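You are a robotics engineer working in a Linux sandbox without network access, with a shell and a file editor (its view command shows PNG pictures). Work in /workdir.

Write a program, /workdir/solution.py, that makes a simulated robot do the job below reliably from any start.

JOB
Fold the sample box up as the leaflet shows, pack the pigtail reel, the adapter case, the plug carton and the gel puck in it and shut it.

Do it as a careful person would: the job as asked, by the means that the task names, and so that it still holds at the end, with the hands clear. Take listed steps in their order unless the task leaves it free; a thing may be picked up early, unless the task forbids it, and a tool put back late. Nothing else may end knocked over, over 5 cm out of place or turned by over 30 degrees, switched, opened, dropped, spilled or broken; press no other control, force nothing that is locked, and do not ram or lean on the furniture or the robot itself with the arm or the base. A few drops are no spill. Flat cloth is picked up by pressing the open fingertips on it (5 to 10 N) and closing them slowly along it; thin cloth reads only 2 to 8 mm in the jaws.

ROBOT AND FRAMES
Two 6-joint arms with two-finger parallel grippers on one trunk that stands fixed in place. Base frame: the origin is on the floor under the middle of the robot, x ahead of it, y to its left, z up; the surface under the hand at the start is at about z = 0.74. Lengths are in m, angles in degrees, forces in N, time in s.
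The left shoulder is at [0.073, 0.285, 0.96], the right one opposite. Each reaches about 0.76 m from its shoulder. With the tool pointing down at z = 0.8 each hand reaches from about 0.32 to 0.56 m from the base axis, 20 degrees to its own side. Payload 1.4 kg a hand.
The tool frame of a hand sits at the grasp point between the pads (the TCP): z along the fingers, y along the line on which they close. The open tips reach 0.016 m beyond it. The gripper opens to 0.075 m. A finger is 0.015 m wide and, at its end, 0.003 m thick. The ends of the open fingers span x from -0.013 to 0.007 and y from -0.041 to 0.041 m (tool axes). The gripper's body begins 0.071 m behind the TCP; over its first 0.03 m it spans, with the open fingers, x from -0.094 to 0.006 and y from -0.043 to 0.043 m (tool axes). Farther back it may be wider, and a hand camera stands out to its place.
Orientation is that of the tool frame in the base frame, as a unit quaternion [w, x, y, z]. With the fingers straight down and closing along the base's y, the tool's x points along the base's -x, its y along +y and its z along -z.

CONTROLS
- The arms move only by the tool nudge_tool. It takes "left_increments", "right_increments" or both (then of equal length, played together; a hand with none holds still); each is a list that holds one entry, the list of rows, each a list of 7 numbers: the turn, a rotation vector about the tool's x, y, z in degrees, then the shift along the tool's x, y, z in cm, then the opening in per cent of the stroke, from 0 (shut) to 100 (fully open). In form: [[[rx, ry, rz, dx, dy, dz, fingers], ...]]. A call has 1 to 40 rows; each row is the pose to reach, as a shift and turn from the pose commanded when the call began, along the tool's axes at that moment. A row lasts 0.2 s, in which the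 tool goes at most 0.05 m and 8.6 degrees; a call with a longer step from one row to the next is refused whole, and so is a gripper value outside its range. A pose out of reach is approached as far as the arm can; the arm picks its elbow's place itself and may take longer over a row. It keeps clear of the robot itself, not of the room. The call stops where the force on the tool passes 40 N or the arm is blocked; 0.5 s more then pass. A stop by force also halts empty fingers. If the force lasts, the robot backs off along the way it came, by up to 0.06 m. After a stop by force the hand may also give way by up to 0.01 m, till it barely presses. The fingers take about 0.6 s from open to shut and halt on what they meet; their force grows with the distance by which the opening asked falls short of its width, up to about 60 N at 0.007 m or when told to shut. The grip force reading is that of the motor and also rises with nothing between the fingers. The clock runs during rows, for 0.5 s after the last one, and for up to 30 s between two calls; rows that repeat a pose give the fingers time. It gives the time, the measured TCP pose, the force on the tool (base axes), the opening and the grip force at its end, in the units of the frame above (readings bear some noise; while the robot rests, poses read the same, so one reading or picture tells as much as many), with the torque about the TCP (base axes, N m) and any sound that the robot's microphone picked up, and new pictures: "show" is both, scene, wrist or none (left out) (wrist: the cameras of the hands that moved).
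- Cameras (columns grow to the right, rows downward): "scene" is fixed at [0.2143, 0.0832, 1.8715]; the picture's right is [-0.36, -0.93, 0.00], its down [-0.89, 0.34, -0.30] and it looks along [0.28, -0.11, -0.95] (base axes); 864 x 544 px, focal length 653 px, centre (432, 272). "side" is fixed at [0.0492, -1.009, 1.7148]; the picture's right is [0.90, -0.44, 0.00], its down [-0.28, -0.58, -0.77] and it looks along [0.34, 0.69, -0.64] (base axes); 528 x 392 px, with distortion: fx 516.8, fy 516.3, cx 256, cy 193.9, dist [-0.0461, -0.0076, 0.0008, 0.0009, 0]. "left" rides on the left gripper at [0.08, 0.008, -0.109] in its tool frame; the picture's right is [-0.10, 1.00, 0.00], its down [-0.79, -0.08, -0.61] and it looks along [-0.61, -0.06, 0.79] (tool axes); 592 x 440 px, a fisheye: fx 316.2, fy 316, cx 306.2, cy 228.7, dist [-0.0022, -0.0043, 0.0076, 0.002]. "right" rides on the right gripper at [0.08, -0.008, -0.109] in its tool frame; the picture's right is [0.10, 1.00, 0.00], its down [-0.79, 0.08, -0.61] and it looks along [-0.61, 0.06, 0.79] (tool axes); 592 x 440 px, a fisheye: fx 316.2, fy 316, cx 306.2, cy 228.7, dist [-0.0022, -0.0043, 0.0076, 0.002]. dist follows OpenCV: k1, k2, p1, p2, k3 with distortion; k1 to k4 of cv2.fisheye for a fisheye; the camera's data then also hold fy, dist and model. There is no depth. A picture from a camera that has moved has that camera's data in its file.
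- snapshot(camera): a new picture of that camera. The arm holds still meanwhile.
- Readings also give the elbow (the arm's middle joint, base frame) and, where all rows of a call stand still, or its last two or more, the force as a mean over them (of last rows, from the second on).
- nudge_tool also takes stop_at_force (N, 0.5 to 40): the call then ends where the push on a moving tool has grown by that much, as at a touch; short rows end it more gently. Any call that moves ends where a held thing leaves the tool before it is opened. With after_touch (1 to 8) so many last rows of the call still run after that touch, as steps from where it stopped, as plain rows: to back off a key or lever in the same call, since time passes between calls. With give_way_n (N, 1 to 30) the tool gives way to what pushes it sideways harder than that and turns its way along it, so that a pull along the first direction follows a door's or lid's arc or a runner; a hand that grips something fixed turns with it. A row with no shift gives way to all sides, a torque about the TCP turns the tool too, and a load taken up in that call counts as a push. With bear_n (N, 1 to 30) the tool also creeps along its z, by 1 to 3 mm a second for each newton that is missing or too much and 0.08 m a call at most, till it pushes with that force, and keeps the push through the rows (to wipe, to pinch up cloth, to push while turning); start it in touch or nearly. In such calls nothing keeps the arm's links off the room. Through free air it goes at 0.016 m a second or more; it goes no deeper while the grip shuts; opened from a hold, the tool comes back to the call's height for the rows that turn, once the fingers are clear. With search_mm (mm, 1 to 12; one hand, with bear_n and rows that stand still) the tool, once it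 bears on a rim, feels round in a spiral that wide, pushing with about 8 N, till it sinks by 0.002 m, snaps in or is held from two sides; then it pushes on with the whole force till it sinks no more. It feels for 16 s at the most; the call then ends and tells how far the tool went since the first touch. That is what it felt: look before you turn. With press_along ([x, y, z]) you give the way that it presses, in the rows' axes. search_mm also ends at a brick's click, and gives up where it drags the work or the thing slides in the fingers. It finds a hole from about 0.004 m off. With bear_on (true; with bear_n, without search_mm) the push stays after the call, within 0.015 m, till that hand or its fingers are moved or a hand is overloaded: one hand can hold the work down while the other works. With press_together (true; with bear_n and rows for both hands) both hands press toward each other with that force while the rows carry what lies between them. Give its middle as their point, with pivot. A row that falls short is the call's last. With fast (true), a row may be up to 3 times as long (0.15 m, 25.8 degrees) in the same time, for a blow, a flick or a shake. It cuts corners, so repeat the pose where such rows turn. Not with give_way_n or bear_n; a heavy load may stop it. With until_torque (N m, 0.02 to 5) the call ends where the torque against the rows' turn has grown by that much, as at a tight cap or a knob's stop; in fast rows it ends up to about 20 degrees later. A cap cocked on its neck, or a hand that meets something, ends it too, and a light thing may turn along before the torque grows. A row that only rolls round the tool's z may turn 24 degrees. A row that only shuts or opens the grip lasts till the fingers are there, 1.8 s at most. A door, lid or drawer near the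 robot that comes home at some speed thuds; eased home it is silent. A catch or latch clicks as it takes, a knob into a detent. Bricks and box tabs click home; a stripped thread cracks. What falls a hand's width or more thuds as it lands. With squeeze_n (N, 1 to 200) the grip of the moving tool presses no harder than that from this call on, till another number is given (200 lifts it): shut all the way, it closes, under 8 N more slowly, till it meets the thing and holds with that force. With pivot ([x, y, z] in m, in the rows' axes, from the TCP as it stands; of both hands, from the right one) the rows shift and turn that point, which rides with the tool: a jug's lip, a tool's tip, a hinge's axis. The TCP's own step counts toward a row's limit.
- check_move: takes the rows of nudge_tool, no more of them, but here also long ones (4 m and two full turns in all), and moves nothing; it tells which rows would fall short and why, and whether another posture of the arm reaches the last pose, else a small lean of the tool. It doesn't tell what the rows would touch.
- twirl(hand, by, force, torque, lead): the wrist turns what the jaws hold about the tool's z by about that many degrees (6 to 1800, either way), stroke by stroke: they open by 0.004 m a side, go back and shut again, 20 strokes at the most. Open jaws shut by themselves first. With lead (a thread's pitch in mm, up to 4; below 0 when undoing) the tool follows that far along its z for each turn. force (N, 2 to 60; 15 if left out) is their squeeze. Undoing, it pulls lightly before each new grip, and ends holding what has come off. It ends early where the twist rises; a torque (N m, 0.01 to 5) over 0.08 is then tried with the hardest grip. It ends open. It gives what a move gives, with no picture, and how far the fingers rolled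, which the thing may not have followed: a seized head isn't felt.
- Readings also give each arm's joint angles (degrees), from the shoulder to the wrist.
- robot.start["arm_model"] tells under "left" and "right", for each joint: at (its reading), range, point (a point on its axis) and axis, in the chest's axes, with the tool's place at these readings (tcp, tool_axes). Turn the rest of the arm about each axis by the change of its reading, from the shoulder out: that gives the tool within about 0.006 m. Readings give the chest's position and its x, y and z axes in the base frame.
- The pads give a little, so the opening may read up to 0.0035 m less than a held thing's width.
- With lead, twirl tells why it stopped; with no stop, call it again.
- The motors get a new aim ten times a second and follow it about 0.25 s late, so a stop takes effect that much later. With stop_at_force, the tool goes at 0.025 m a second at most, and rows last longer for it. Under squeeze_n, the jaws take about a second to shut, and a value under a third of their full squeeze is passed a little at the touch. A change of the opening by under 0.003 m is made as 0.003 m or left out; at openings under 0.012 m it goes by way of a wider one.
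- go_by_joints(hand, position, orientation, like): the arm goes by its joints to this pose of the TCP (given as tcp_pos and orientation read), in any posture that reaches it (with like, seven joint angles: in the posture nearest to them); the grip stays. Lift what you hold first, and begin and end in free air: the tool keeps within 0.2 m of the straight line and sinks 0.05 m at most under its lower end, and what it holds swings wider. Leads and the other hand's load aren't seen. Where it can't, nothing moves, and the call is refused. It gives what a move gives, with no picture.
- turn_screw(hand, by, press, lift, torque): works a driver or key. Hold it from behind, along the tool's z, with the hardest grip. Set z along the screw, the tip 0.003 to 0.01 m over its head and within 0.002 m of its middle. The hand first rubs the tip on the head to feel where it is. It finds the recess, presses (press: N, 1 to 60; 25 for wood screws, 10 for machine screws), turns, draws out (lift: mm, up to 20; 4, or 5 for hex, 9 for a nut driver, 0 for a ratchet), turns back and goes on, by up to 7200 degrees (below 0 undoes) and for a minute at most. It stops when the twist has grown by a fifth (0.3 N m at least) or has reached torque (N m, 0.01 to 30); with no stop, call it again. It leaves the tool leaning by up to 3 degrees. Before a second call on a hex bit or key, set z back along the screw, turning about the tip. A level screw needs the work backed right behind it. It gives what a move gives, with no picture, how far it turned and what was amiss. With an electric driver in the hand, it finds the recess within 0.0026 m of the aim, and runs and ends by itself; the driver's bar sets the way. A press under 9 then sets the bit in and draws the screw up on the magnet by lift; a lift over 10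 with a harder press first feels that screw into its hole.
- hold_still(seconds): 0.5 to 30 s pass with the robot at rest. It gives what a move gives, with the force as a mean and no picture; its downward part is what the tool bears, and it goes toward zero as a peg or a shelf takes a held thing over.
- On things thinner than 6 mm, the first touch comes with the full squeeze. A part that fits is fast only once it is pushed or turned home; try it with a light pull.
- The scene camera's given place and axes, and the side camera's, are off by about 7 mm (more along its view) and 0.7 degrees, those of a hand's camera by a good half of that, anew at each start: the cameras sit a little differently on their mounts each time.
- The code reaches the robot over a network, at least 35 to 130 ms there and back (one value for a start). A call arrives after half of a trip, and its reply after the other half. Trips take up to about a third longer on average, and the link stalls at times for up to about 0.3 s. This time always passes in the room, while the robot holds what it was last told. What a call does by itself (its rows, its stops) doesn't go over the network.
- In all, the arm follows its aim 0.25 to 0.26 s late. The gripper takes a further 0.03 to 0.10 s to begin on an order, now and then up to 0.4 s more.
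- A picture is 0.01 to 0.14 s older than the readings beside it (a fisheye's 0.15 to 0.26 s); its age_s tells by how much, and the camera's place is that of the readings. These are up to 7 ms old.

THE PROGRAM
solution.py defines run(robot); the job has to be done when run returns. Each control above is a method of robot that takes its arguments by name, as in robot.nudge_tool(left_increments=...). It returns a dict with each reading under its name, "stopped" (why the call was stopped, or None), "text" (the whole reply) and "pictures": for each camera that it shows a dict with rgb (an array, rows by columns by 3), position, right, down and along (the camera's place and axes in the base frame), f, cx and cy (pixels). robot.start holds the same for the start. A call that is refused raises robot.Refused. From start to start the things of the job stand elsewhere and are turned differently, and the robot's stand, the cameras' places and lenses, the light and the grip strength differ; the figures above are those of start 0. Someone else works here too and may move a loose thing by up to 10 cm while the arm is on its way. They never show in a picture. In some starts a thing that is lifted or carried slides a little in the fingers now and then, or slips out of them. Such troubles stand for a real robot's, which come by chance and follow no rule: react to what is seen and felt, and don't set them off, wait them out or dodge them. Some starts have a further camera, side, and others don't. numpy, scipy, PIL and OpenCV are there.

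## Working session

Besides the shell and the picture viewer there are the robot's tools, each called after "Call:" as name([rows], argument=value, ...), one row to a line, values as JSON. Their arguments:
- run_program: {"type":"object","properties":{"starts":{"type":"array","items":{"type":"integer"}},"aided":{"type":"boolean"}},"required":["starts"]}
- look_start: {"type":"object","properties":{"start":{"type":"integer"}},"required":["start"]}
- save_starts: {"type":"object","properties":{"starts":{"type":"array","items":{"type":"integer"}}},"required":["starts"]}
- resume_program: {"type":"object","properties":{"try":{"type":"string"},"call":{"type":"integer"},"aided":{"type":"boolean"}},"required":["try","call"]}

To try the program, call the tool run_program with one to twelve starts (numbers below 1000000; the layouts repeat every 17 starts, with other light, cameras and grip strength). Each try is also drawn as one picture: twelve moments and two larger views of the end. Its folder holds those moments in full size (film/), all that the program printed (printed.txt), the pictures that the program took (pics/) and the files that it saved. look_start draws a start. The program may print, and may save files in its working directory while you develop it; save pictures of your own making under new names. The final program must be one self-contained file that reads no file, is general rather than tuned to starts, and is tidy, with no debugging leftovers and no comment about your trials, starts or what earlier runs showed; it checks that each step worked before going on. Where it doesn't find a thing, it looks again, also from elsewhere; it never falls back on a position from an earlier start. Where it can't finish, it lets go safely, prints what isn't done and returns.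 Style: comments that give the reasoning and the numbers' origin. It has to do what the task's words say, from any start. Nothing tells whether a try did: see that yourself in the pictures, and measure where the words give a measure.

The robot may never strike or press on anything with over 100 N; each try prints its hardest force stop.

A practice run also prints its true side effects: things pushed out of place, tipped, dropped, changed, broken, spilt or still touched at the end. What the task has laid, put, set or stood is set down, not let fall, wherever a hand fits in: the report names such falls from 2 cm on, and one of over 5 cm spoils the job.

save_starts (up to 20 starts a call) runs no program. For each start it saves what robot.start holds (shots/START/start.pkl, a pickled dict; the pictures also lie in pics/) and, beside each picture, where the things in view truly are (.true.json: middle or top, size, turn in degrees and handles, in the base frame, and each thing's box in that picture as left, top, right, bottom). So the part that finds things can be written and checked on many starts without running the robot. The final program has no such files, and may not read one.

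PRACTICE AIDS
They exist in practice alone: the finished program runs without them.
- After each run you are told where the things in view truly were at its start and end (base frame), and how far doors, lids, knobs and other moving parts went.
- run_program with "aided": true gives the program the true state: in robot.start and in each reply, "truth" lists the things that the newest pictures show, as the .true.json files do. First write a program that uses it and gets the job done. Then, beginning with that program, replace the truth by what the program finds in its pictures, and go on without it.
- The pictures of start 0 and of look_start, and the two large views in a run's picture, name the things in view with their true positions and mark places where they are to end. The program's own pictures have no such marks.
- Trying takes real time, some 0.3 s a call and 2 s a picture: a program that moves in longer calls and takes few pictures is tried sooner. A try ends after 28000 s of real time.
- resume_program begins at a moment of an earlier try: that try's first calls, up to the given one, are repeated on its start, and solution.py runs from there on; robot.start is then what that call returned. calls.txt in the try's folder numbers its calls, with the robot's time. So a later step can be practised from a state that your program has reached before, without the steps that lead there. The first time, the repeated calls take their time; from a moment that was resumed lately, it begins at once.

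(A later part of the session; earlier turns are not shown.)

```bash
cd /workdir && cmp solution.py final_v6.py && echo same && python3 -m py_compile solution.py && echo compiles; wc -l solution.py; for s in 1026 1089 1068; do ls runs/119_start$s/pics/*_scene.png | tail -4; done
```

```text
same
compiles
2271 solution.py
runs/119_start1026/pics/531_scene.png
runs/119_start1026/pics/610_scene.png
runs/119_start1026/pics/689_scene.png
runs/119_start1026/pics/752_scene.png
runs/119_start1089/pics/502_scene.png
runs/119_start1089/pics/582_scene.png
runs/119_start1089/pics/672_scene.png
runs/119_start1089/pics/749_scene.png
runs/119_start1068/pics/555_scene.png
runs/119_start1068/pics/632_scene.png
runs/119_start1068/pics/697_scene.png
runs/119_start1068/pics/757_scene.png
```

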